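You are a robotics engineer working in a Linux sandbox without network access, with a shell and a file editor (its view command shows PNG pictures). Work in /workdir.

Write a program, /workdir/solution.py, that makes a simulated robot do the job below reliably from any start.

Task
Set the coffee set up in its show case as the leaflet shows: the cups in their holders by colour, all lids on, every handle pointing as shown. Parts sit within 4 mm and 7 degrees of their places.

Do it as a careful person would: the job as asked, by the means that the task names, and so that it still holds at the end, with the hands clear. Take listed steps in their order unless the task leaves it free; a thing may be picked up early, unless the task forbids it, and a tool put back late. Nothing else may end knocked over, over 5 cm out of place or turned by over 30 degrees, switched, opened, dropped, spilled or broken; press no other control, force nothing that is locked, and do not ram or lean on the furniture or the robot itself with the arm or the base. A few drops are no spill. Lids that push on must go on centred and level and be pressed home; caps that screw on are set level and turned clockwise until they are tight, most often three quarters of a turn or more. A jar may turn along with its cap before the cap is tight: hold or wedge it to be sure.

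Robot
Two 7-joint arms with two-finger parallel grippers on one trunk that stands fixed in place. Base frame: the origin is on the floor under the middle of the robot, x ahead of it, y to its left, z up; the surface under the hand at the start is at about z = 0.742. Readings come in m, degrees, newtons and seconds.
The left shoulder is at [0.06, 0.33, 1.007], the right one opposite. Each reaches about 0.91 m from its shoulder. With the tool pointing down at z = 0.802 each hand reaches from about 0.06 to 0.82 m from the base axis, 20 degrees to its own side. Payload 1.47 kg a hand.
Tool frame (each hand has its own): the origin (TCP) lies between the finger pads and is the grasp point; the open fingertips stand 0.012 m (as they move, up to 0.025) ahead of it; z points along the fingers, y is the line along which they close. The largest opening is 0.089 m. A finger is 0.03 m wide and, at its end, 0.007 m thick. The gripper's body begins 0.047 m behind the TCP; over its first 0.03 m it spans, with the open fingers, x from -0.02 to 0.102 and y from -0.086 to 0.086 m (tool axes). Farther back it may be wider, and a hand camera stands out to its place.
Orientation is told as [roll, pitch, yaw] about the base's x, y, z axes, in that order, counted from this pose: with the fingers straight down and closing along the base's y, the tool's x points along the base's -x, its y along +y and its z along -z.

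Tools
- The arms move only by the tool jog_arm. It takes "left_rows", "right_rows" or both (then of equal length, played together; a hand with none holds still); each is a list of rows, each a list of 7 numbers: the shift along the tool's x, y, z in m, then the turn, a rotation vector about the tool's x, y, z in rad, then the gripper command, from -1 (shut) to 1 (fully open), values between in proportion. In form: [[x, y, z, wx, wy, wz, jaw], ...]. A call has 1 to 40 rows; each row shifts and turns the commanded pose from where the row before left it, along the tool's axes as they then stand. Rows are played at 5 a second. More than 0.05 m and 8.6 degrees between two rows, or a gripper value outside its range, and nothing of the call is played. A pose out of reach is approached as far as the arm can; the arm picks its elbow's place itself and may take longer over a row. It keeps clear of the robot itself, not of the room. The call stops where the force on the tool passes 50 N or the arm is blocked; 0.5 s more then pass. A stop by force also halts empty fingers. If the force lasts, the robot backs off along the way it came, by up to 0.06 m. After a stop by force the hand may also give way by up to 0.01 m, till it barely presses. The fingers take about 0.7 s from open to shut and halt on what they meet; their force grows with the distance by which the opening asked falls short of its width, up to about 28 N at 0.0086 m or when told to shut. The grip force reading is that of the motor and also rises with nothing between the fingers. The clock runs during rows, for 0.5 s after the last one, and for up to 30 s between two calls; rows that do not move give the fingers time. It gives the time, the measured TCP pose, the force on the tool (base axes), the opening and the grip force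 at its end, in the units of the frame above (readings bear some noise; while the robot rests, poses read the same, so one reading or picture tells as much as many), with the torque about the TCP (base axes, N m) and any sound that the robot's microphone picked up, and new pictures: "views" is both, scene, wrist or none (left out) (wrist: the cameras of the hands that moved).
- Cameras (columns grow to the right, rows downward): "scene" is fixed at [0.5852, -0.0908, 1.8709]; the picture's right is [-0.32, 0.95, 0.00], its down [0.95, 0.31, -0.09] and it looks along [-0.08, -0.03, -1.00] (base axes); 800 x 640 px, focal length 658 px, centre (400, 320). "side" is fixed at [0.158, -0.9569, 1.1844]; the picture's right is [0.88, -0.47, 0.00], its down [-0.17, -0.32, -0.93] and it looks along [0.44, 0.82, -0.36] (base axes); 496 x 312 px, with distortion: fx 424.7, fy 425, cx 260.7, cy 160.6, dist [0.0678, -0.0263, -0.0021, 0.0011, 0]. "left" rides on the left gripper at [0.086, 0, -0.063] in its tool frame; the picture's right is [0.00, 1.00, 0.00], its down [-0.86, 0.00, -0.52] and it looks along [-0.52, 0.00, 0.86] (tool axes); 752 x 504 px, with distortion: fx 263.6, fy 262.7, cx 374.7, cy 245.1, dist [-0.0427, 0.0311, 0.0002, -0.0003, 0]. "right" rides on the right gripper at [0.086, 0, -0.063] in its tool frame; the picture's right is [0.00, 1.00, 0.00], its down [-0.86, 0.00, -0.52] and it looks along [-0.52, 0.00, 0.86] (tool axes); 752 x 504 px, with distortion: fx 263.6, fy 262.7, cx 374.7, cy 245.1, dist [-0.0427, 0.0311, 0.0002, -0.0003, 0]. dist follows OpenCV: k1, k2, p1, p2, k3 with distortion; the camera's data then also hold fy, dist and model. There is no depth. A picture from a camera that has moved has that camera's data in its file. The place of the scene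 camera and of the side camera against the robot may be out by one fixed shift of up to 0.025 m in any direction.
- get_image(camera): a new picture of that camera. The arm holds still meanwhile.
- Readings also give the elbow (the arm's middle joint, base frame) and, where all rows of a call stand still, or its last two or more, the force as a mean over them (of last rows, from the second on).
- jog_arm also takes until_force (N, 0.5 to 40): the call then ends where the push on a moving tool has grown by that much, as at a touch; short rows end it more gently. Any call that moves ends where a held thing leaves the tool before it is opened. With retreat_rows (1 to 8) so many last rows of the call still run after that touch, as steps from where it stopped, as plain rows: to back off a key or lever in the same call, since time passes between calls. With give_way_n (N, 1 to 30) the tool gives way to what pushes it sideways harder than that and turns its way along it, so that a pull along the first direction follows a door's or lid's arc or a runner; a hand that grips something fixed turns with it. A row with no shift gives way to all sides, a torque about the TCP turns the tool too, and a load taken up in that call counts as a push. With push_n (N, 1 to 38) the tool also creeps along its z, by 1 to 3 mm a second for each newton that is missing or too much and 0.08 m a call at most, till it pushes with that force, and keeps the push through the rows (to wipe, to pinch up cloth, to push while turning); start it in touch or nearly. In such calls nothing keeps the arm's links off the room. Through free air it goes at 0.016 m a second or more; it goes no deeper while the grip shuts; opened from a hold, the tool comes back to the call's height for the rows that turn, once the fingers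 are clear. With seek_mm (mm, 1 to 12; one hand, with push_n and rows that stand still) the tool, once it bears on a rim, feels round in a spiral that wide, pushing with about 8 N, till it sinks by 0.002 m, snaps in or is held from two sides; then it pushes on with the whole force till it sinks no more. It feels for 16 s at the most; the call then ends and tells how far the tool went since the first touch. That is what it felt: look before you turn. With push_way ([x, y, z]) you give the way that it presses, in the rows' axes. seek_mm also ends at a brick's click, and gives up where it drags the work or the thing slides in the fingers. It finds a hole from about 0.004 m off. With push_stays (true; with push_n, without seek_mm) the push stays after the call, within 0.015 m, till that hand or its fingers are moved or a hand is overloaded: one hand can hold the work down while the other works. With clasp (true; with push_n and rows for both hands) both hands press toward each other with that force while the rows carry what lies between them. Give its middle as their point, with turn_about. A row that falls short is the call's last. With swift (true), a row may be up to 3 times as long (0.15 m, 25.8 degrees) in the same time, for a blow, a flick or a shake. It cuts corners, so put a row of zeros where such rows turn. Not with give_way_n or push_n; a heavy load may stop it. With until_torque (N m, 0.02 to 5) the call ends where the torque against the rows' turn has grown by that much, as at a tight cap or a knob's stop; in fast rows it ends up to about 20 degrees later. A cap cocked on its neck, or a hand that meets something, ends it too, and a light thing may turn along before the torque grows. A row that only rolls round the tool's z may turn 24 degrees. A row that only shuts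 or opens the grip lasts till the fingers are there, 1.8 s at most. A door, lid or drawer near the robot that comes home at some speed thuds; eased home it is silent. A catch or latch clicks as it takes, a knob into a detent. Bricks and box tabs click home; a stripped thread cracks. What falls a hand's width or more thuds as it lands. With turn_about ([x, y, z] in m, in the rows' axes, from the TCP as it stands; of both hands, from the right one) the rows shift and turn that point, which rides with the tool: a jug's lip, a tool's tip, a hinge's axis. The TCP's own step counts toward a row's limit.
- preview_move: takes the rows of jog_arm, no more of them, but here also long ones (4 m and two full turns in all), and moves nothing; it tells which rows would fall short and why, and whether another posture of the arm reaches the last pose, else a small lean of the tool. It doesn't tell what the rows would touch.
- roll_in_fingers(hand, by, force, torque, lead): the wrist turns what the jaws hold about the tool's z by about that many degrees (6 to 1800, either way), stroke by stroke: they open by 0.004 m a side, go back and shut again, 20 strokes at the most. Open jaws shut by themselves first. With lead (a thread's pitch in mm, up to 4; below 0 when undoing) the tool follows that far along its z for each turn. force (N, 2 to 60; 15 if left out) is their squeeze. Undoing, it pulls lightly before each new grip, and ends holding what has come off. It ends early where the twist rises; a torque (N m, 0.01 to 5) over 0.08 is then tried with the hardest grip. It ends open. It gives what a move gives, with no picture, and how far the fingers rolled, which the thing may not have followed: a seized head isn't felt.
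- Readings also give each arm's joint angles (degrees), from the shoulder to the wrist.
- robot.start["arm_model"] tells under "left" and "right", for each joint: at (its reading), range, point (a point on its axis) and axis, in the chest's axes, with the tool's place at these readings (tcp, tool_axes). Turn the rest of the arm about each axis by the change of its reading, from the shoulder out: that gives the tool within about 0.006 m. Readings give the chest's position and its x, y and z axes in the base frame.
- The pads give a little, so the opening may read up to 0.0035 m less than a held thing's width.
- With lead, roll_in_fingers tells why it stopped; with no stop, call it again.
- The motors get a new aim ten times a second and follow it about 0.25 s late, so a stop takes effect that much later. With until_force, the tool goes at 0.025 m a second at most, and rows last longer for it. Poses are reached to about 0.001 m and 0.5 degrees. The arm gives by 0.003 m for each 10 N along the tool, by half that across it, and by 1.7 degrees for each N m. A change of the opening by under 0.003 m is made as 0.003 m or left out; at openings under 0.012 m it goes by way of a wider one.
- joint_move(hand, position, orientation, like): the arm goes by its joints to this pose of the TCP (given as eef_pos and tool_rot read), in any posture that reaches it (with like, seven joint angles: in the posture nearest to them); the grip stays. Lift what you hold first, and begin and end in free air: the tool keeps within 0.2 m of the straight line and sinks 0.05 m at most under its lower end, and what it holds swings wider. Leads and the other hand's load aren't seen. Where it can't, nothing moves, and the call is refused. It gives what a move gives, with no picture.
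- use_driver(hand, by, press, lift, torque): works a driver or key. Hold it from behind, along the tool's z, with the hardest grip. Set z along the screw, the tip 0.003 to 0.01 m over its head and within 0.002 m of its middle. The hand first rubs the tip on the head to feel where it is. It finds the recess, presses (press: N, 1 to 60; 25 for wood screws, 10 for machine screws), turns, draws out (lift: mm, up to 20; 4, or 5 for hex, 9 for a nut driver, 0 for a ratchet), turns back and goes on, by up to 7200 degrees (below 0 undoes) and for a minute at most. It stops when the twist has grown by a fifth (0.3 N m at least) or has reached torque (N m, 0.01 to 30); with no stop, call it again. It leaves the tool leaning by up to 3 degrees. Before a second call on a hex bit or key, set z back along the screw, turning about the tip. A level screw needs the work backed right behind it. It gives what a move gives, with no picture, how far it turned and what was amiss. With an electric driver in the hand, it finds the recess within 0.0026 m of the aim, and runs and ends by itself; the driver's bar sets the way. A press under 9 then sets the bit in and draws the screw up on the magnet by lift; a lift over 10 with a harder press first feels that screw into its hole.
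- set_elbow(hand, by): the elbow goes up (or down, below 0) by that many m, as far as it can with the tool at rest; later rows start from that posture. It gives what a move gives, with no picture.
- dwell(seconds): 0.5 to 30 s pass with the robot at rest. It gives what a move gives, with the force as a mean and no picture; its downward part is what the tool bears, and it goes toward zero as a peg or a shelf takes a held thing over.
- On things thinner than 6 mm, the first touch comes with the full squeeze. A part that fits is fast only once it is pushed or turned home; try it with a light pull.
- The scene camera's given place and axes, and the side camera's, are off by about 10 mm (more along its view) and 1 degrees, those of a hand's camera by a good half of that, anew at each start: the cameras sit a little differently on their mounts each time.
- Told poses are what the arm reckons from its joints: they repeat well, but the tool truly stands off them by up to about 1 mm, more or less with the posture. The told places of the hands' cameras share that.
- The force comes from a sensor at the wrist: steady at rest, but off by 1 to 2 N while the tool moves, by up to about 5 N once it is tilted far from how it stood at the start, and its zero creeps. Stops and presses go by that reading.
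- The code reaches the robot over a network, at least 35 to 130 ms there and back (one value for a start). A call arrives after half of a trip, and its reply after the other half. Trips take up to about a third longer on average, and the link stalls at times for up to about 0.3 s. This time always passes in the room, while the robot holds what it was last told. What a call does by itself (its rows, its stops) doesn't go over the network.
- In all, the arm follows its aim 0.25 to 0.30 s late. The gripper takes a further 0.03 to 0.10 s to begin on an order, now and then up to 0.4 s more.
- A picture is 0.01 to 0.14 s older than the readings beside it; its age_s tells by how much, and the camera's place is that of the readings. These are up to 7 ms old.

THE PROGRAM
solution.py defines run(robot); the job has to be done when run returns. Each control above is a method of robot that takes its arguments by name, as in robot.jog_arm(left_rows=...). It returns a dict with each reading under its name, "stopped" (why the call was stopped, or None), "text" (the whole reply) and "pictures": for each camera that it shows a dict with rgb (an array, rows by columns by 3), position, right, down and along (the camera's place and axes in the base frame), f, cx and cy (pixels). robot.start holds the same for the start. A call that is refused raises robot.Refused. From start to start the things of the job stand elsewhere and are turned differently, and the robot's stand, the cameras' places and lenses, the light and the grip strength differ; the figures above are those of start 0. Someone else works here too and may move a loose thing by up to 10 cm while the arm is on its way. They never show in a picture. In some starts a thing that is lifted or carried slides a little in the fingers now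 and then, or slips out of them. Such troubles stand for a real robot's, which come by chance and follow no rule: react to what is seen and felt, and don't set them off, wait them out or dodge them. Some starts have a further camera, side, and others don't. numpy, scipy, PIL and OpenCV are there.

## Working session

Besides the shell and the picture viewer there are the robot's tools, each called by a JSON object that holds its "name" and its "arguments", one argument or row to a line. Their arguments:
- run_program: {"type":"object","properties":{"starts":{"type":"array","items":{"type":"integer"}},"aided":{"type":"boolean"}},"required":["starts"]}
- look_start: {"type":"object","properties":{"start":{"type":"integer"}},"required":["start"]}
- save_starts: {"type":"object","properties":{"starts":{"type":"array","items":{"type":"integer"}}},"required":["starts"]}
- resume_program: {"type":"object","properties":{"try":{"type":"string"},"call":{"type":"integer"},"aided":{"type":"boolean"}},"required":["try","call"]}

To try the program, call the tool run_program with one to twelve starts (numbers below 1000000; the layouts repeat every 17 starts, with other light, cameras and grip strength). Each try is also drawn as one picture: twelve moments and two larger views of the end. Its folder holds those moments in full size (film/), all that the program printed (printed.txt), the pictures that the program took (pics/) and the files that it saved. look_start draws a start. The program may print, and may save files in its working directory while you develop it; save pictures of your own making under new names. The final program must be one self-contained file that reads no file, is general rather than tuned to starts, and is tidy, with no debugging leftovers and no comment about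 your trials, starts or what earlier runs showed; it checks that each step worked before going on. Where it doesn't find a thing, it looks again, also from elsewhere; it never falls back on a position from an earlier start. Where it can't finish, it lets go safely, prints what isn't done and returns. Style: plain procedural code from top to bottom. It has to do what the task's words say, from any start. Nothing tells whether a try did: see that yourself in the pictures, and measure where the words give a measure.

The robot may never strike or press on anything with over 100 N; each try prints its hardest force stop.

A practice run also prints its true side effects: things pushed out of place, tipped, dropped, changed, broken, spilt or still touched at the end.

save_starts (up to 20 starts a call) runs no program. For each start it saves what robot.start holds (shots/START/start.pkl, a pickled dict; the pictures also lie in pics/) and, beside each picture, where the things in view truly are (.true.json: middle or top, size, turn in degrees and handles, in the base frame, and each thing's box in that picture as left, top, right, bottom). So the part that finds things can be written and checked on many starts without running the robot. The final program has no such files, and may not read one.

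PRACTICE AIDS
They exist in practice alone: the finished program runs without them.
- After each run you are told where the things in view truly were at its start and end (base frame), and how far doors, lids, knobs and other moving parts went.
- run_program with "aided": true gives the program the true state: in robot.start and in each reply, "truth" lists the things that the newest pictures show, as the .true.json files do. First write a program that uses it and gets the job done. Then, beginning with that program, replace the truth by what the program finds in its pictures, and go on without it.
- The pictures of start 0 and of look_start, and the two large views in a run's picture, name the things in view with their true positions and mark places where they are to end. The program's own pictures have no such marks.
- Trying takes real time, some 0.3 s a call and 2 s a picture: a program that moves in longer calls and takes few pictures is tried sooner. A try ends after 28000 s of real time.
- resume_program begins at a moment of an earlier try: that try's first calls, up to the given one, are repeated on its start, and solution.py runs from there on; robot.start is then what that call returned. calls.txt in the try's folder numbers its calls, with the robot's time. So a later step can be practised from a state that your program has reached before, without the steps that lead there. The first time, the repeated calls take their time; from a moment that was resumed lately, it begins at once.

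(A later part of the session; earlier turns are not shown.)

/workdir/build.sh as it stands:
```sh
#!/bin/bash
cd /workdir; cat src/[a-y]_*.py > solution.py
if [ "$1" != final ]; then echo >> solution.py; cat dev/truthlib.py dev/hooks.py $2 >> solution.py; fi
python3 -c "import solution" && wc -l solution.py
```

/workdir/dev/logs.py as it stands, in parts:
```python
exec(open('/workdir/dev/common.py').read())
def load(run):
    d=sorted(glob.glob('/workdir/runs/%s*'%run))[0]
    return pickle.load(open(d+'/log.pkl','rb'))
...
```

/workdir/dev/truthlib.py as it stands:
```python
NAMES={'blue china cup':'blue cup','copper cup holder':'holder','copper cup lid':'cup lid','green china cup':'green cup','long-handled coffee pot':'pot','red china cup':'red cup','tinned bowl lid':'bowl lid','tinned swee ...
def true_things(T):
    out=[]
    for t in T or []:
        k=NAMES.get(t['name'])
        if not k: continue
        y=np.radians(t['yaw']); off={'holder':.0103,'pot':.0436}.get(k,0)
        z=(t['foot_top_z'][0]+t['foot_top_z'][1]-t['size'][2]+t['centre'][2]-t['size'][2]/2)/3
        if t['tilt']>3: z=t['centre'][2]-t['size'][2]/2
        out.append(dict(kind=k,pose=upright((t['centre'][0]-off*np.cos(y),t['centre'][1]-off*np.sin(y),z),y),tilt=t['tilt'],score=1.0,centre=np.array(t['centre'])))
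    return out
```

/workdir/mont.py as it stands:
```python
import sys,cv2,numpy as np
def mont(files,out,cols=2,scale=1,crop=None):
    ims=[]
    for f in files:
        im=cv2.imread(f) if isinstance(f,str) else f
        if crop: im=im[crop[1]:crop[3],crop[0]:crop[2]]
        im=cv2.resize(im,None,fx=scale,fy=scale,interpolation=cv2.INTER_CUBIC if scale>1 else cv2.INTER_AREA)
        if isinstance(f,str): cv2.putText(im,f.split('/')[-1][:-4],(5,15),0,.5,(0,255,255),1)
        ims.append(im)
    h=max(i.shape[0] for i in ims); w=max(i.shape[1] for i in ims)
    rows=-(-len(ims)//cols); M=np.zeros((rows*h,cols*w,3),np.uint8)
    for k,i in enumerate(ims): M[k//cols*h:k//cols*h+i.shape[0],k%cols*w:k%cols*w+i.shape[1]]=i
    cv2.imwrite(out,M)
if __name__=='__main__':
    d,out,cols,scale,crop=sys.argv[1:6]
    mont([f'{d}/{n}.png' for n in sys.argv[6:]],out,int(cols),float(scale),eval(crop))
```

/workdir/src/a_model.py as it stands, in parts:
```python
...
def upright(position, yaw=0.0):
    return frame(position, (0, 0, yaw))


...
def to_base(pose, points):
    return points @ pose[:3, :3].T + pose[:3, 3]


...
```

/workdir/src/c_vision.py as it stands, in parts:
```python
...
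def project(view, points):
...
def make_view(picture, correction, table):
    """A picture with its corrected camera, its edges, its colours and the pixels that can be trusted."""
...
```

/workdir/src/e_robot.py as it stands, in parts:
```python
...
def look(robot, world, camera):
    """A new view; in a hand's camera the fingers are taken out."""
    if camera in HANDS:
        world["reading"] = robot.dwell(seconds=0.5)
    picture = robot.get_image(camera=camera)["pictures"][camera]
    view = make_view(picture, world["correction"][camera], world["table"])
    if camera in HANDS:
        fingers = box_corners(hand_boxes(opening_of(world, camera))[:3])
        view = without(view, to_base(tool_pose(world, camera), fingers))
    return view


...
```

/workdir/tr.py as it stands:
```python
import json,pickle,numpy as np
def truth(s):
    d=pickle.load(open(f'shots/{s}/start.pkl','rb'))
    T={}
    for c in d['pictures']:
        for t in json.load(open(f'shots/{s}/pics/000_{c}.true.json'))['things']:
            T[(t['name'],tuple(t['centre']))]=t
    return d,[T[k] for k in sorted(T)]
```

View /workdir/start0/pics/000_scene.png

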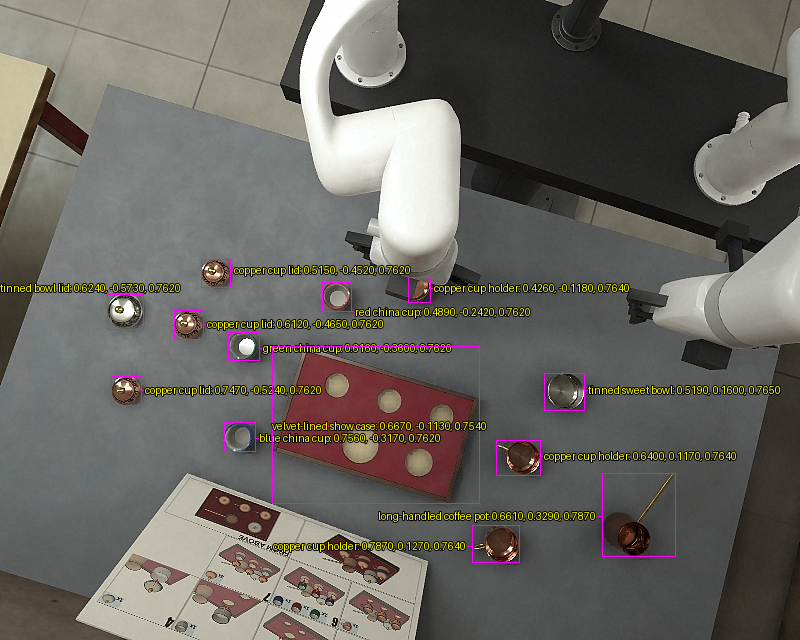

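{"name": "run_program", "arguments": {
  "starts": [2,3,4],
  "aided": true
}}

```text
start 2: the program ran to its end; ended at 676 s after 418 calls; force stops 0; side effects: none; picture: runs/010_start2/film.png
truly, at the start (base frame, m): copper cup holder middle [0.371, -0.014, 0.76], turned 40.0 degrees; blue china cup middle [0.755, -0.404, 0.758], turned -124.0 degrees; copper cup lid middle [0.445, -0.433, 0.758], turned 24.0 degrees; copper cup holder middle [0.541, 0.086, 0.76], turned 107.0 degrees; red china cup middle [0.423, -0.26, 0.758], turned 162.0 degrees; copper cup lid middle [0.552, -0.377, 0.758], turned -89.0 degrees; copper cup holder middle [0.646, 0.081, 0.76], turned 79.0 degrees; green china cup middle [0.67, -0.411, 0.758], turned 67.0 degrees; copper cup lid middle [0.706, -0.489, 0.758], turned 103.0 degrees; tinned sweet bowl middle [0.455, -0.11, 0.761], turned -101.0 degrees; tinned bowl lid middle [0.553, -0.563, 0.758], turned -31.0 degrees; long-handled coffee pot middle [0.577, 0.244, 0.783], turned 144.0 degrees; velvet-lined show case middle [0.621, -0.136, 0.75], turned -91.0 degrees; coffee set leaflet middle [0.897, -0.131, 0.87], turned -88.0 degrees
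truly, at the end (base frame, m): copper cup holder middle [0.578, -0.226, 0.772], turned -90.0 degrees; blue china cup middle [0.582, -0.035, 0.784], turned -94.0 degrees; copper cup lid middle [0.581, -0.126, 0.818], turned 68.0 degrees; copper cup holder middle [0.581, -0.045, 0.772], turned -92.0 degrees; red china cup middle [0.58, -0.126, 0.784], turned 177.0 degrees; copper cup lid middle [0.582, -0.034, 0.818], turned -61.0 degrees; copper cup holder middle [0.579, -0.136, 0.772], turned -90.0 degrees; green china cup middle [0.578, -0.216, 0.784], turned 81.0 degrees; copper cup lid middle [0.578, -0.215, 0.818], turned 132.0 degrees; tinned sweet bowl middle [0.662, -0.051, 0.773], turned -102.0 degrees; tinned bowl lid middle [0.662, -0.05, 0.81], turned 12.0 degrees; long-handled coffee pot middle [0.661, -0.195, 0.795], turned -91.0 degrees
s3 #134 refit #134 take holder False s0.74 moved [0. 0. 0.] [0. 0. 0.] err[-26.  -92.3  -0.5] y1.8 tilt 0.0/0
s3 #134 take False 0.0888
s3 #137 survey moved [('holder', 97)]
s11 #416 refit #416 review green cup False s0.95 moved [0. 0. 0.] [0. 0. 0.] err[-0.   0.3 -0.5] y0.0 tilt 0.0/0
s11 #416 refit #416 review blue cup False s0.95 moved [0. 0. 0.] [0. 0. 0.] err[-0.3 -0.1 -0.5] y0.0 tilt 0.0/0
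s11 #416 refit #416 review bowl False s0.79 moved [0. 0. 0.] [0. 0. 0.] err[-0.2  0.5 -0.5] y0.0 tilt 0.0/0
The coffee set is in its case. END 1.1/0/y0 0.9/0 1.8/0 0.9/0/y-1 0.5/0/y1 0.6/0/y1 1.3/0 1.1/0 0.9/0 1.8/0 2.0/0 0.5/0 real 519

start 3: the program ran to its end; ended at 866 s after 530 calls; force stops 0; side effects: none; picture: runs/010_start3/film.png
truly, at the start (base frame, m): copper cup holder middle [0.401, -0.038, 0.753], turned 58.0 degrees; blue china cup middle [0.714, -0.472, 0.751], turned -75.0 degrees; copper cup lid middle [0.401, -0.43, 0.751], turned 69.0 degrees; copper cup holder middle [0.652, -0.006, 0.753], turned 83.0 degrees; red china cup middle [0.472, -0.332, 0.751], turned 91.0 degrees; copper cup lid middle [0.626, -0.51, 0.751], turned -62.0 degrees; copper cup holder middle [0.766, 0.006, 0.753], turned -179.0 degrees; green china cup middle [0.634, -0.417, 0.751], turned -6.0 degrees; copper cup lid middle [0.717, -0.554, 0.751], turned -115.0 degrees; tinned sweet bowl middle [0.377, 0.064, 0.754], turned -123.0 degrees; tinned bowl lid middle [0.425, -0.588, 0.751], turned -17.0 degrees; long-handled coffee pot middle [0.636, 0.134, 0.776], turned 116.0 degrees; velvet-lined show case middle [0.658, -0.211, 0.743], turned -92.0 degrees
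truly, at the end (base frame, m): copper cup holder middle [0.612, -0.299, 0.765], turned -91.0 degrees; blue china cup middle [0.62, -0.109, 0.777], turned -47.0 degrees; copper cup lid middle [0.621, -0.108, 0.811], turned 94.0 degrees; copper cup holder middle [0.617, -0.21, 0.765], turned -90.0 degrees; red china cup middle [0.618, -0.199, 0.777], turned 103.0 degrees; copper cup lid middle [0.619, -0.198, 0.811], turned -32.0 degrees; copper cup holder middle [0.619, -0.12, 0.765], turned -93.0 degrees; green china cup middle [0.614, -0.288, 0.777], turned 7.0 degrees; copper cup lid middle [0.614, -0.288, 0.811], turned -88.0 degrees; tinned sweet bowl middle [0.701, -0.127, 0.766], turned -156.0 degrees; tinned bowl lid middle [0.702, -0.126, 0.803], turned 41.0 degrees; long-handled coffee pot middle [0.697, -0.271, 0.788], turned -92.0 degrees
s3 #141 STOP glide in row 6 (right hand): the held thing left the tool; the com
s3 #146 survey moved [('holder', 47)]
s4 #190 STOP glide in row 5 (right hand): the held thing left the tool; the com
s4 #195 survey extra [] missed [('holder', 67, array([687.6,  -6.3, 728. ]))]
s4 #195 survey weak [] 7 of 8
s4 #205 hunt holder [682.1 -10.9 760. ] ('s0.63', 'err[-0.1  1.9  6.9] y1.1 tilt 68.3/67')
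s4 #223 survey moved [('holder', 305)]
s7 #344 seat False 7
s7 #347 refit #347 see_grip red cup True s0.78 moved [-0.6  0.4 -4.8] [0. 0. 0.] err[-0.4 -0.7 -0.1] y0.0 tilt 0.4/1
s9 #405 STOP glide in row 14 (right hand): the held thing left the tool; the co
s9 #410 survey moved [('cup lid', 159)]
s10 #454 STOP glide in row 6 (right hand): the held thing left the tool; the com
s10 #459 survey moved [('cup lid', 35)]
s11 #528 refit #528 review green cup False s0.95 moved [0. 0. 0.] [0. 0. 0.] err[-0.7 -0.4 -1. ] y0.0 tilt 0.0/0
s11 #528 refit #528 review blue cup False s0.94 moved [0. 0. 0.] [0. 0. 0.] err[ 0.7 -0.3 -1. ] y0.0 tilt 0.0/0
s11 #528 refit #528 review bowl False s0.73 moved [0. 0. 0.] [0. 0. 0.] err[ 0.6  1.4 -1. ] y0.0 tilt 0.0/0
The coffee set is in its case. END 1.1/0/y0 0.5/0 1.8/0 0.2/0/y-1 0.7/0/y2 1.3/0/y1 0.8/0 1.7/0 1.7/0 2.2/0 3.0/0 1.7/0 real 666

start 4: the program ran to its end; ended at 669 s after 408 calls; force stops 0; side effects: none; picture: runs/010_start4/film.png
truly, at the start (base frame, m): copper cup holder middle [0.481, -0.128, 0.756], turned -33.0 degrees; blue china cup middle [0.679, -0.514, 0.754], turned -53.0 degrees; copper cup lid middle [0.558, -0.575, 0.754], turned -114.0 degrees; copper cup holder middle [0.626, -0.048, 0.756], turned 107.0 degrees; red china cup middle [0.37, -0.459, 0.754], turned 18.0 degrees; copper cup lid middle [0.689, -0.678, 0.754], turned 149.0 degrees; copper cup holder middle [0.715, -0.084, 0.756], turned 93.0 degrees; green china cup middle [0.584, -0.494, 0.754], turned -15.0 degrees; copper cup lid middle [0.764, -0.596, 0.754], turned 110.0 degrees; tinned sweet bowl middle [0.461, -0.279, 0.757], turned -58.0 degrees; tinned bowl lid middle [0.338, -0.678, 0.754], turned -134.0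 degrees; long-handled coffee pot middle [0.672, 0.076, 0.779], turned -171.0 degrees; velvet-lined show case middle [0.624, -0.285, 0.746], turned -95.0 degrees
truly, at the end (base frame, m): copper cup holder middle [0.574, -0.372, 0.768], turned -95.0 degrees; blue china cup middle [0.591, -0.18, 0.78], turned -29.0 degrees; copper cup lid middle [0.592, -0.18, 0.814], turned -73.0 degrees; copper cup holder middle [0.589, -0.191, 0.768], turned -97.0 degrees; red china cup middle [0.584, -0.271, 0.78], turned 43.0 degrees; copper cup lid middle [0.576, -0.361, 0.814], turned 174.0 degrees; copper cup holder middle [0.583, -0.281, 0.768], turned -95.0 degrees; green china cup middle [0.575, -0.361, 0.78], turned -6.0 degrees; copper cup lid middle [0.584, -0.27, 0.814], turned 135.0 degrees; tinned sweet bowl middle [0.672, -0.203, 0.769], turned -48.0 degrees; tinned bowl lid middle [0.673, -0.203, 0.806], turned -64.0 degrees; long-handled coffee pot middle [0.66, -0.346, 0.791], turned -94.0 degrees
s11 #406 refit #406 review green cup False s0.96 moved [0. 0. 0.] [0. 0. 0.] err[ 0.   0.1 -0.6] y0.0 tilt 0.0/0
s11 #406 refit #406 review blue cup False s0.94 moved [0. 0. 0.] [0. 0. 0.] err[-0.7  0.8 -0.6] y0.0 tilt 0.0/0
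s11 #406 refit #406 review holder False s0.69 moved [0. 0. 0.] [0. 0. 0.] err[-0.1 -0.9 -0.6] y0.1 tilt 0.0/0
s11 #406 refit #406 review holder False s0.76 moved [0. 0. 0.] [0. 0. 0.] err[-0.2  1.  -0.6] y0.9 tilt 0.0/0
s11 #406 refit #406 review bowl False s0.70 moved [0. 0. 0.] [0. 0. 0.] err[-0.3 -0.7 -0.6] y0.0 tilt 0.0/0
The coffee set is in its case. END 1.1/0/y1 1.1/0 1.9/0 1.1/0/y-2 1.1/0/y0 0.8/0/y0 1.7/0 1.1/0 0.3/0 2.1/0 1.7/0 0.8/0 real 496
```

View /workdir/runs/010_start3/film.png

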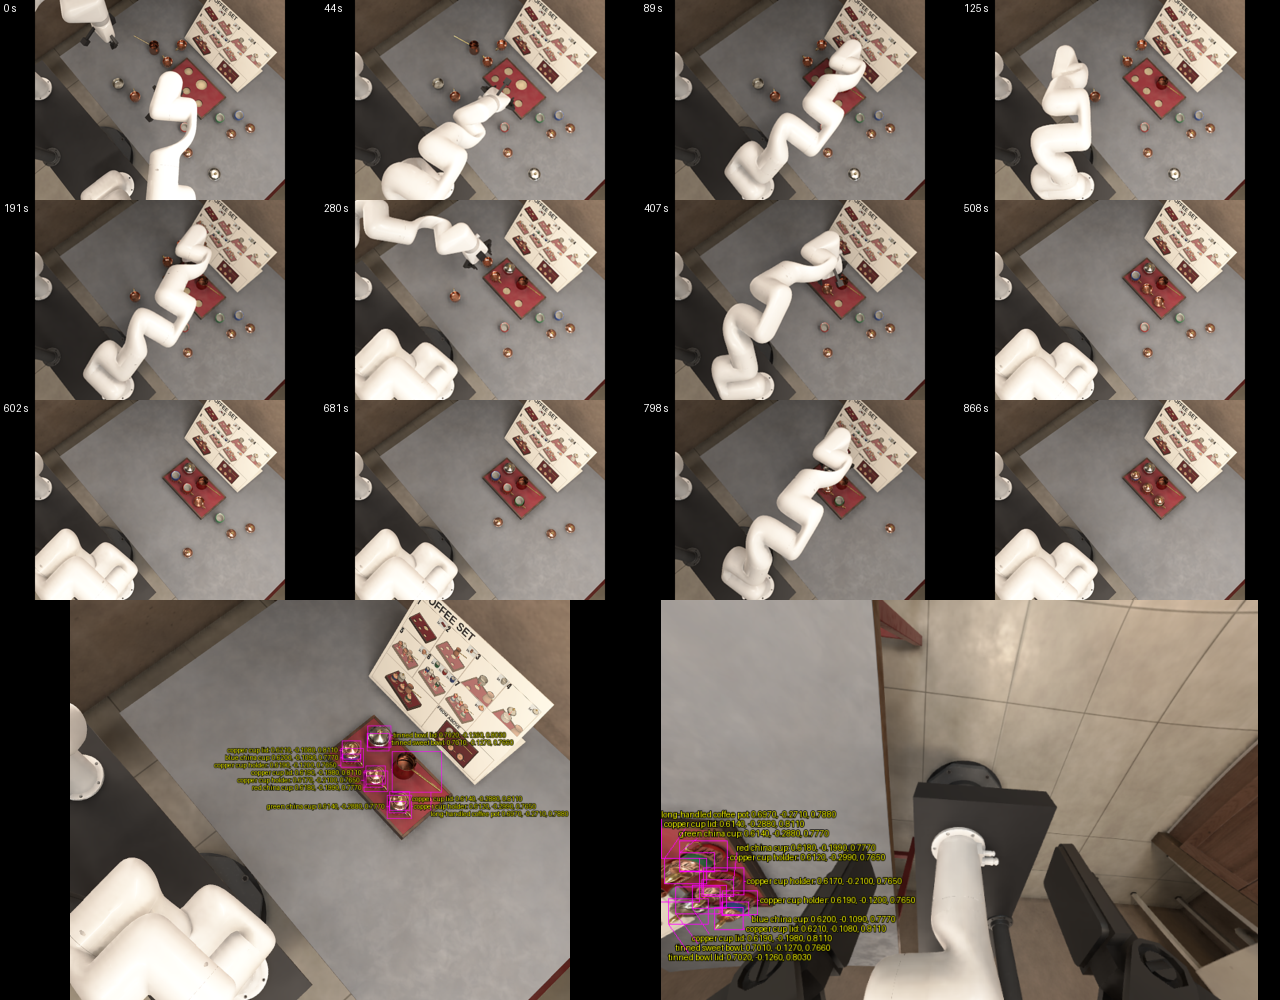

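```bash
cd /workdir && ls v | head -80; ls runs; cat dev/common.py; ls runs/010_start3 runs/010_start3/film; du -sh runs
```

```text
a.jpg
a.png
b.jpg
leaf.png
m0.jpg
m1.jpg
m2.jpg
m3.jpg
m4.jpg
002_start0
003_start0
003_start10
003_start14
004_start0
005_start0
006_start0
007_start0
008_start0
008_start11
008_start13
008_start9
009_start1
009_start11
009_start13
009_start9
010_start2
010_start3
010_start4
import sys,glob,pickle,json,time
sys.path.insert(0,'/workdir')
from mont import mont
from tr import truth
for f in sorted(glob.glob('/workdir/src/[a-y]_*.py')): exec(compile(open(f).read(),f,'exec'))
np.set_printoptions(precision=2,suppress=True,linewidth=170)
exec(open('/workdir/dev/truthlib.py').read())
def draw(im,view,kind,pose,col=(0,255,0),k=1,o=(0,0)):
    for q in (outline(view,kind,pose)[1]-o+.5)*k-.5: cv2.circle(im,tuple(np.round(q).astype(int)),0 if k<2 else 1,col,-1)
def crop(rgb,view,kind,poses,size=300,text=''):
    px=outline(view,kind,poses[0])[1]; c=(px.min(0)+px.max(0))/2; r=max(np.ptp(px,axis=0))*.65; k=size/2/r; o=c-r
    im=cv2.warpAffine(rgb[...,::-1],np.array([[k,0,(.5-o[0])*k-.5],[0,k,(.5-o[1])*k-.5]]),(size,size),flags=cv2.INTER_CUBIC)
    for p,col in zip(poses,[(0,255,0),(255,0,255),(255,255,0)]): draw(im,view,kind,p,col,k,o)
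    cv2.putText(im,text,(2,12),0,.4,(0,255,255),1)
    return im
runs/010_start3:
calls.txt
film
film.png
fits.pkl
log.pkl
pics
printed.txt
solution.py
trace.txt

runs/010_start3/film:
00_0s.png
01_44s.png
02_89s.png
03_125s.png
04_191s.png
05_280s.png
06_407s.png
07_508s.png
08_602s.png
09_681s.png
10_798s.png
11_866s.png
2.1G	runs
```

```bash
cd /workdir && df -h . | tail -1; cat > dev/leaf.py <<'E'
exec(open('/workdir/dev/common.py').read())
ims=[]
for s in range(20):
    st=pickle.load(open(f'shots/{s}/start.pkl','rb'))
    T=[]
    for f in glob.glob(f'shots/{s}/pics/*.true.json'):
        j=json.load(open(f)); T+= j if isinstance(j,list) else j.get('things',[])
    L=[t for t in T if 'leaflet' in t['name']]; Cs=[t for t in T if 'case' in t['name']]
    p=st['pictures']['scene']; v=make_view(p,np.eye(4),.74)
    c=Cs[0]; tab=c['centre'][2]-.012
    if L: cx,cy=L[0]['centre'][:2]; yaw=np.radians(L[0]['yaw'])
    else: cx,cy=c['centre'][0]+.275,c['centre'][1]; yaw=np.radians(c['yaw'])
    P=upright((cx,cy,tab),yaw)
    u,w=np.meshgrid(np.linspace(-.0,.23,300),np.linspace(.6,-.06,240))
    pts=to_base(P,np.stack([u,(w-.5)*.15,w*.265],-1))
    px=project(v,pts).astype(np.float32)
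    im=cv2.remap(p['rgb'][...,::-1],px[...,0],px[...,1],cv2.INTER_CUBIC); cv2.putText(im,str(s),(2,16),0,.6,(0,0,255),2); ims.append(im)
cv2.imwrite('v/a.jpg',np.vstack([np.hstack(ims[i:i+5]) for i in range(0,20,5)]))
E
python3 dev/leaf.py
```

```text
/dev/vda        252G  3.9G   78G   5% /
```

View /workdir/v/a.jpg

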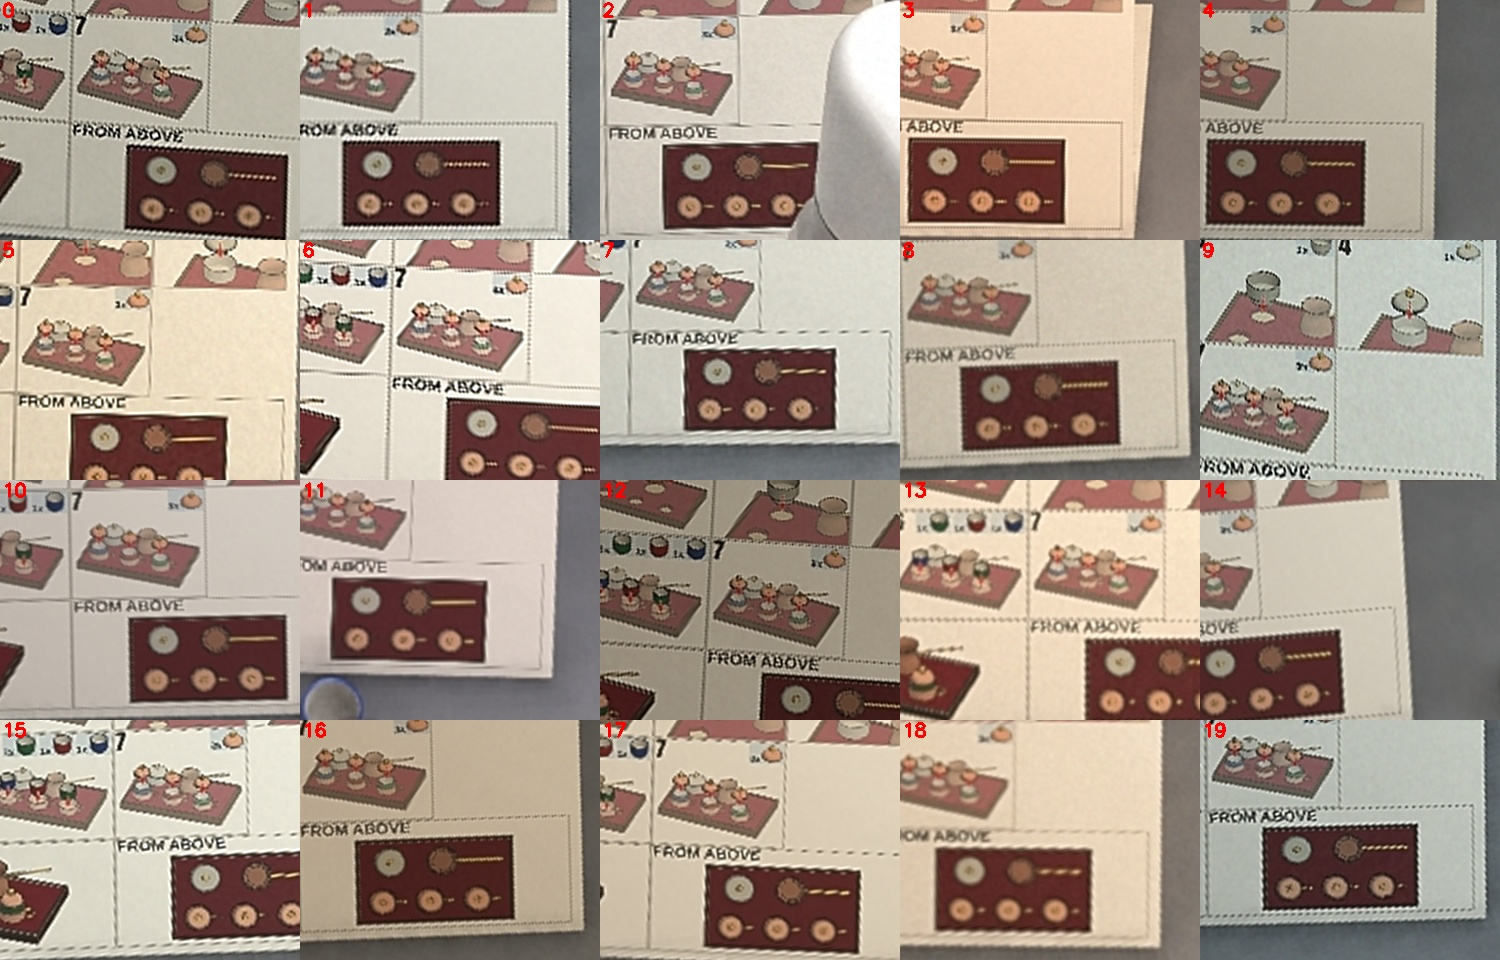

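```bash
cd /workdir && ./build.sh final; grep -n -A14 "STEP 7" runs/010_start3/trace.txt | cut -c1-190; grep -n -B1 -A12 "seat False" runs/010_start3/trace.txt | cut -c1-190
```

```text
1360 solution.py
107:STEP 7 red cup #311 t 504.6 real 384
108-  plan red cup [ 473.2 -328.9] s0.88 err[ 1.2  3.1 -1. ] y0.0 tilt 0.0/0 right cost 0.0 final lean 0>0 j7 -90>-89 slack 311 150
109-  plan red cup [ 472.2 -332.5] s0.91 err[ 0.2 -0.5 -1. ] y0.0 tilt 0.0/0 right cost -1.0 final lean 0>0 j7 -105>-104 slack 312 150
110-  refit #320 take red cup True s0.91 moved [-0.  -0.2  0. ] [0. 0. 0.] err[ 0.2 -0.6 -1. ] y0.0 tilt 0.0/0
111-  refit #326 take red cup True s0.89 moved [-0.1 -0.7  0. ] [0. 0. 0.] err[ 0.2 -1.4 -1. ] y0.0 tilt 0.0/0
112-  take True 0.0437
113-  refit #329 see_grip red cup True s0.80 moved [0. 0. 0.] [0. 0. 0.] err[ 0.2 -0.9 -0.7] y0.0 tilt 0.1/0
114-  refit #329 see_place holder True s0.72 moved [ 0.3 -1.8  0. ] [0. 0. 1.] err[ 0.5 -0.5 -1. ] y-0.3 tilt 0.0/0
115-   touch #332 [ 0.5 -0.1  5.4] [-0.1, -0.8, -0.6] [0.14, -0.05, -0.01]
116-   touch #334 [-0.4 -0.   5.4] [-0.1, -0.6, -0.5] [0.12, -0.06, -0.01]
117-   touch #336 [0.1 0.5 5.4] [-0.4, -0.5, -0.6] [0.1, -0.06, 0.0]
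118-   touch #338 [ 0.3 -0.5  5.5] [0.0, -0.6, -0.4] [0.1, -0.06, -0.01]
119-   touch #340 [-0.7  0.1  5.2] [0.1, -0.8, -0.6] [0.14, -0.02, 0.0]
120-   touch #342 [0.9 0.3 5.2] [0.0, -0.7, -0.4] [0.13, -0.06, 0.0]
121-   touch #344 [-0.7  0.   5.4] [-0.1, -0.8, -0.5] [0.11, -0.02, 0.0]
121-   touch #344 [-0.7  0.   5.4] [-0.1, -0.8, -0.5] [0.11, -0.02, 0.0]
122:  seat False 7
123-  refit #347 see_grip red cup True s0.78 moved [-0.6  0.4 -4.8] [0. 0. 0.] err[-0.4 -0.7 -0.1] y0.0 tilt 0.4/1
124-  refit #347 see_place holder True s0.71 moved [-0.  1.  0.] [0.  0.  0.3] err[ 0.7 -0.5 -1. ] y-1.1 tilt 0.0/0
125-   touch #350 [ 0.1 -0.2  0.7] [0.1, -0.5, -0.8] [0.09, 0.0, 0.0]
126-  seat True 1
127-  refit #359 move_part red cup True s0.82 moved [0.5 0.1 0.1] [0. 0. 0.] err[-0.5 -0.1 -0.9] y0.0 tilt 0.0/0
128-  home True [0.5 0.1 0.1] tilt 0.0 yaw 0.0
129-STEP 8 green cup #359 t 598.6 real 470
130-  plan green cup [ 633.9 -416.3] s0.90 err[-0.1  0.7 -1. ] y0.0 tilt 0.0/0 right cost 0.0 final lean 0>0 j7 -114>-113 slack 144 167
131-  plan green cup [ 634.  -416.9] s0.87 err[ 0.   0.1 -1. ] y0.0 tilt 0.0/0 right cost -1.0 final lean 0>0 j7 -114>-113 slack 144 167
132-  refit #368 take green cup True s0.90 moved [ 0.1 -0.4  0. ] [0. 0. 0.] err[ 0.1 -0.3 -1. ] y0.0 tilt 0.0/0
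133-  refit #374 take green cup True s0.86 moved [-0.3 -0.3  0. ] [0. 0. 0.] err[ 0.1 -0.5 -0.9] y0.0 tilt 0.0/0
134-  take True 0.0445
```

{"name": "run_program", "arguments": {
  "starts": [5]
}}

```text
start 5: the program crashed; ended at 1039 s after 626 calls; force stops 0; side effects: none; picture: runs/011_start5/film.png
truly, at the start (base frame, m): copper cup holder middle [0.464, -0.098, 0.768], turned -159.0 degrees; blue china cup middle [0.761, -0.413, 0.766], turned -153.0 degrees; copper cup lid middle [0.383, -0.431, 0.766], turned -102.0 degrees; copper cup holder middle [0.646, 0.016, 0.768], turned 91.0 degrees; red china cup middle [0.378, -0.356, 0.766], turned -13.0 degrees; copper cup lid middle [0.643, -0.59, 0.766], turned 164.0 degrees; copper cup holder middle [0.794, 0.045, 0.768], turned 102.0 degrees; green china cup middle [0.584, -0.437, 0.766], turned 144.0 degrees; copper cup lid middle [0.721, -0.495, 0.766], turned -60.0 degrees; tinned sweet bowl middle [0.554, 0.084, 0.769], turned 62.0 degrees; tinned bowl lid middle [0.494, -0.674, 0.766], turned -159.0 degrees; long-handled coffee pot middle [0.632, 0.183, 0.791], turned -166.0 degrees; velvet-lined show case middle [0.642, -0.224, 0.758], turned -94.0 degrees
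truly, at the end (base frame, m): copper cup holder middle [0.594, -0.31, 0.78], turned -93.0 degrees; blue china cup middle [0.607, -0.119, 0.792], turned -113.0 degrees; copper cup lid middle [0.607, -0.119, 0.826], turned -65.0 degrees; copper cup holder middle [0.599, -0.221, 0.78], turned -93.0 degrees; red china cup middle [0.6, -0.21, 0.792], turned -3.0 degrees; copper cup lid middle [0.594, -0.298, 0.826], turned -171.0 degrees; copper cup holder middle [0.607, -0.13, 0.78], turned -92.0 degrees; green china cup middle [0.594, -0.298, 0.792], turned 155.0 degrees; copper cup lid middle [0.6, -0.209, 0.826], turned -35.0 degrees; tinned sweet bowl middle [0.687, -0.142, 0.781], turned 43.0 degrees; tinned bowl lid middle [0.688, -0.142, 0.818], turned -105.0 degrees; long-handled coffee pot middle [0.676, -0.285, 0.803], turned -97.0 degrees; velvet-lined show case middle [0.641, -0.223, 0.758], turned -94.0 degrees; coffee set leaflet middle [0.92, -0.244, 0.879], turned -94.0 degrees
Traceback (most recent call last):
  File "solution.py", line 1355, in run
    to_do = review(robot, world)
  File "solution.py", line 1343, in review
    if step not in world["placed"] or not is_home(world, world["placed"][step], step)]
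                                          ~~~~~~~^^^^^^^^^^^^^^^^^^^^^^^^^^^^^^^^^^^^
  File "solution.py", line 1077, in is_home
    return is_seated(world, thing, step) and abs(turn) < np.radians(4.5)
           ~~~~~~~~~^^^^^^^^^^^^^^^^^^^^
  File "solution.py", line 1071, in is_seated
    off = middle_of(thing) - middle_of(dict(thing, pose=place_of(world, step)))
                                                        ~~~~~~~~^^^^^^^^^^^^^
  File "solution.py", line 1066, in place_of
    place[:2, 3] = to_base(world["placed"][base]["pose"], SHAPES[STEPS[base][0]]["height"] * UP)[:2]
                           ~~~~~~~~~~~~~~~^^^^^^
KeyError: 3
```

```bash
cd /workdir && ./build.sh; sed -n '440,470p' runs/011_start5/calls.txt | cut -c1-150; grep -h "review" runs/010_*/trace.txt | cut -c1-150
```

```text
1476 solution.py
440 709.3 s get_image
441 712.1 s joint_move
442 712.2 s get_image
443 717.2 s joint_move
444 718.2 s dwell
445 718.3 s get_image
446 719.8 s joint_move
447 721.3 s jog_arm
448 722.3 s dwell
449 722.4 s get_image
450 723.9 s jog_arm
451 725.1 s jog_arm
452 728.1 s jog_arm
453 729.5 s jog_arm
454 730.6 s dwell
455 730.6 s get_image
456 736.5 s jog_arm
457 737.5 s dwell
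458 737.6 s get_image
459 739.3 s jog_arm
460 740.9 s jog_arm
461 743.4 s jog_arm
462 744.4 s jog_arm
463 746.2 s jog_arm
464 747.6 s jog_arm
465 748.6 s dwell
466 748.7 s get_image
467 750.0 s jog_arm
468 751.7 s joint_move
469 752.7 s dwell
470 752.8 s get_image
  refit #416 review cup lid True s0.77 moved [-0.3  0.6  0.1] [0. 0. 0.] err[-0.9  0.1 -0.4] y0.0 tilt 0.0/0
  refit #416 review cup lid True s0.76 moved [0.1 1.  0.2] [0. 0. 0.] err[-0.3  0.3 -0.3] y0.0 tilt 0.0/0
  refit #416 review cup lid True s0.75 moved [0.8 0.6 0.1] [0. 0. 0.] err[ 0.3 -0.  -0.4] y0.0 tilt 0.0/0
  refit #416 review green cup False s0.95 moved [0. 0. 0.] [0. 0. 0.] err[-0.   0.3 -0.5] y0.0 tilt 0.0/0
  refit #416 review red cup True s0.68 moved [-0.2 -0.3  0. ] [0. 0. 0.] err[ 0.  -0.8 -0.5] y0.0 tilt 0.0/0
  refit #416 review blue cup False s0.95 moved [0. 0. 0.] [0. 0. 0.] err[-0.3 -0.1 -0.5] y0.0 tilt 0.0/0
  refit #416 review holder True s0.40 moved [-0.6  0.6  0. ] [ 0.   0.  -0.3] err[-0.8  0.7 -0.5] y-1.4 tilt 0.0/0
  refit #416 review holder True s0.39 moved [0.1 1.4 0. ] [ 0.  0. -1.] err[ 0.3 -0.2 -0.5] y-1.0 tilt 0.0/0
  refit #416 review holder True s0.37 moved [1.4 0.6 0. ] [ 0.   0.  -0.9] err[ 1.   0.8 -0.5] y0.0 tilt 0.0/0
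  refit #416 review bowl lid True s0.69 moved [ 0.7 -0.1  0.2] [0. 0. 0.] err[ 0.5 -0.4 -0.3] y0.0 tilt 0.0/0
  refit #416 review bowl False s0.79 moved [0. 0. 0.] [0. 0. 0.] err[-0.2  0.5 -0.5] y0.0 tilt 0.0/0
  refit #416 review pot True s0.55 moved [-0.3  0.6  0.3] [ 0.   0.  -0.7] err[-0.6 -0.   0.3] y0.1 tilt 0.0/0
  refit #528 review cup lid True s0.73 moved [-0.3  1.5  0. ] [0. 0. 0.] err[-0.6  1.2 -0.9] y0.0 tilt 0.0/0
  refit #528 review cup lid True s0.72 moved [0.4 1.4 0.2] [0. 0. 0.] err[-0.3  0.7 -0.7] y0.0 tilt 0.0/0
  refit #528 review cup lid True s0.71 moved [1.4 0.8 0.1] [0. 0. 0.] err[ 0.9 -0.  -0.9] y0.0 tilt 0.0/0
  refit #528 review green cup False s0.95 moved [0. 0. 0.] [0. 0. 0.] err[-0.7 -0.4 -1. ] y0.0 tilt 0.0/0
  refit #528 review red cup True s0.76 moved [0.2 0.3 0. ] [0. 0. 0.] err[ 0.4  0.1 -1. ] y0.0 tilt 0.0/0
  refit #528 review blue cup False s0.94 moved [0. 0. 0.] [0. 0. 0.] err[ 0.7 -0.3 -1. ] y0.0 tilt 0.0/0
  refit #528 review holder True s0.42 moved [-1.6  1.7  0. ] [0.  0.  0.1] err[-0.5  1.4 -1. ] y-1.7 tilt 0.0/0
  refit #528 review holder True s0.37 moved [0.3 1.  0. ] [0.  0.  1.9] err[ 0.3  1.5 -1. ] y-1.2 tilt 0.0/0
  refit #528 review holder True s0.36 moved [0.6 1.4 0. ] [ 0.   0.  -0.3] err[ 1.8  1.2 -1. ] y-1.5 tilt 0.0/0
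  refit #528 review bowl lid True s0.65 moved [ 1.4 -0.   0.2] [0. 0. 0.] err[ 1.1 -0.8 -0.8] y0.0 tilt 0.0/0
  refit #528 review bowl False s0.73 moved [0. 0. 0.] [0. 0. 0.] err[ 0.6  1.4 -1. ] y0.0 tilt 0.0/0
  refit #528 review pot True s0.58 moved [-0.1  1.2  0.4] [0.  0.  0.2] err[-1.3 -0.2 -0.1] y0.1 tilt 0.0/0
  refit #406 review cup lid True s0.72 moved [ 0.6 -0.4  0.1] [0. 0. 0.] err[ 0.3  0.3 -0.5] y0.0 tilt 0.0/0
  refit #406 review cup lid True s0.75 moved [ 0.3 -0.   0.2] [0. 0. 0.] err[ 0.3 -0.5 -0.4] y0.0 tilt 0.0/0
  refit #406 review cup lid True s0.74 moved [-0.1 -0.4  0.1] [0. 0. 0.] err[-0.8 -0.4 -0.5] y0.0 tilt 0.0/0
  refit #406 review green cup False s0.96 moved [0. 0. 0.] [0. 0. 0.] err[ 0.   0.1 -0.6] y0.0 tilt 0.0/0
  refit #406 review red cup True s0.81 moved [-0.9  0.2  0. ] [0. 0. 0.] err[-1.3  0.7 -0.6] y0.0 tilt 0.0/0
  refit #406 review blue cup False s0.94 moved [0. 0. 0.] [0. 0. 0.] err[-0.7  0.8 -0.6] y0.0 tilt 0.0/0
  refit #406 review holder True s0.38 moved [0.  0.5 0. ] [ 0.   0.  -0.6] err[ 0.4  0.3 -0.6] y-0.9 tilt 0.0/0
  refit #406 review holder False s0.69 moved [0. 0. 0.] [0. 0. 0.] err[-0.1 -0.9 -0.6] y0.1 tilt 0.0/0
  refit #406 review holder False s0.76 moved [0. 0. 0.] [0. 0. 0.] err[-0.2  1.  -0.6] y0.9 tilt 0.0/0
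  refit #406 review bowl lid True s0.69 moved [-0.3 -0.1  0.1] [0. 0. 0.] err[-0.7 -0.5 -0.5] y0.0 tilt 0.0/0
  refit #406 review bowl False s0.70 moved [0. 0. 0.] [0. 0. 0.] err[-0.3 -0.7 -0.6] y0.0 tilt 0.0/0
  refit #406 review pot True s0.54 moved [-0.   0.3  0.2] [0.  0.  1.1] err[-0.5  0.   0.1] y0.8 tilt 0.0/0
```

{"name": "run_program", "arguments": {
  "starts": [5],
  "aided": true
}}

```text
start 5: the program ran to its end; ended at 724 s after 458 calls; force stops 0; side effects: none; picture: runs/012_start5/film.png
truly, at the start (base frame, m): copper cup holder middle [0.464, -0.098, 0.768], turned -159.0 degrees; blue china cup middle [0.761, -0.413, 0.766], turned -153.0 degrees; copper cup lid middle [0.383, -0.431, 0.766], turned -102.0 degrees; copper cup holder middle [0.646, 0.016, 0.768], turned 91.0 degrees; red china cup middle [0.378, -0.356, 0.766], turned -13.0 degrees; copper cup lid middle [0.643, -0.59, 0.766], turned 164.0 degrees; copper cup holder middle [0.794, 0.045, 0.768], turned 102.0 degrees; green china cup middle [0.584, -0.437, 0.766], turned 144.0 degrees; copper cup lid middle [0.721, -0.495, 0.766], turned -60.0 degrees; tinned sweet bowl middle [0.554, 0.084, 0.769], turned 62.0 degrees; tinned bowl lid middle [0.494, -0.674, 0.766], turned -159.0 degrees; long-handled coffee pot middle [0.632, 0.183, 0.791], turned -166.0 degrees; velvet-lined show case middle [0.642, -0.224, 0.758], turned -94.0 degrees
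truly, at the end (base frame, m): copper cup holder middle [0.594, -0.31, 0.78], turned -91.0 degrees; blue china cup middle [0.608, -0.122, 0.792], turned -128.0 degrees; copper cup lid middle [0.608, -0.122, 0.826], turned -62.0 degrees; copper cup holder middle [0.6, -0.221, 0.78], turned -94.0 degrees; red china cup middle [0.6, -0.211, 0.792], turned -2.0 degrees; copper cup lid middle [0.595, -0.3, 0.826], turned -171.0 degrees; copper cup holder middle [0.607, -0.132, 0.78], turned -96.0 degrees; green china cup middle [0.595, -0.3, 0.792], turned 154.0 degrees; copper cup lid middle [0.6, -0.211, 0.826], turned -34.0 degrees; tinned sweet bowl middle [0.688, -0.142, 0.781], turned 43.0 degrees; tinned bowl lid middle [0.688, -0.142, 0.818], turned -104.0 degrees; long-handled coffee pot middle [0.675, -0.284, 0.803], turned -99.0 degrees
s0 #66 seat True 6
s3 #158 survey moved [('holder', 129)]
s4 #202 STOP glide in row 10 (right hand): the held thing left the tool; the co
s4 #207 survey moved [('holder', 27)]
s11 #456 refit #456 review green cup False s0.95 moved [0. 0. 0.] [0. 0. 0.] err[ 0.4 -0.7 -1.2] y0.0 tilt 0.0/0
s11 #456 refit #456 review blue cup False s0.94 moved [0. 0. 0.] [0. 0. 0.] err[-0.5 -0.3 -1.2] y0.0 tilt 0.0/0
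s11 #456 refit #456 review holder False s0.80 moved [0. 0. 0.] [0. 0. 0.] err[-0.1  0.3 -1.2] y-1.4 tilt 0.0/0
s11 #456 refit #456 review holder False s0.71 moved [0. 0. 0.] [0. 0. 0.] err[-0.1 -0.8 -1.2] y0.5 tilt 0.0/0
s11 #456 refit #456 review holder False s0.68 moved [0. 0. 0.] [0. 0. 0.] err[-0.5 -0.1 -1.2] y-2.5 tilt 0.0/0
s11 #456 refit #456 review bowl False s0.79 moved [0. 0. 0.] [0. 0. 0.] err[ 0.2  0.3 -1.2] y0.0 tilt 0.0/0
The coffee set is in its case. END 1.3/0/y-5 0.2/0 0.2/0 1.1/0/y-2 0.4/0/y0 1.2/0/y3 1.2/0 0.8/0 1.0/0 1.2/0 0.8/0 1.0/0 real 577
```

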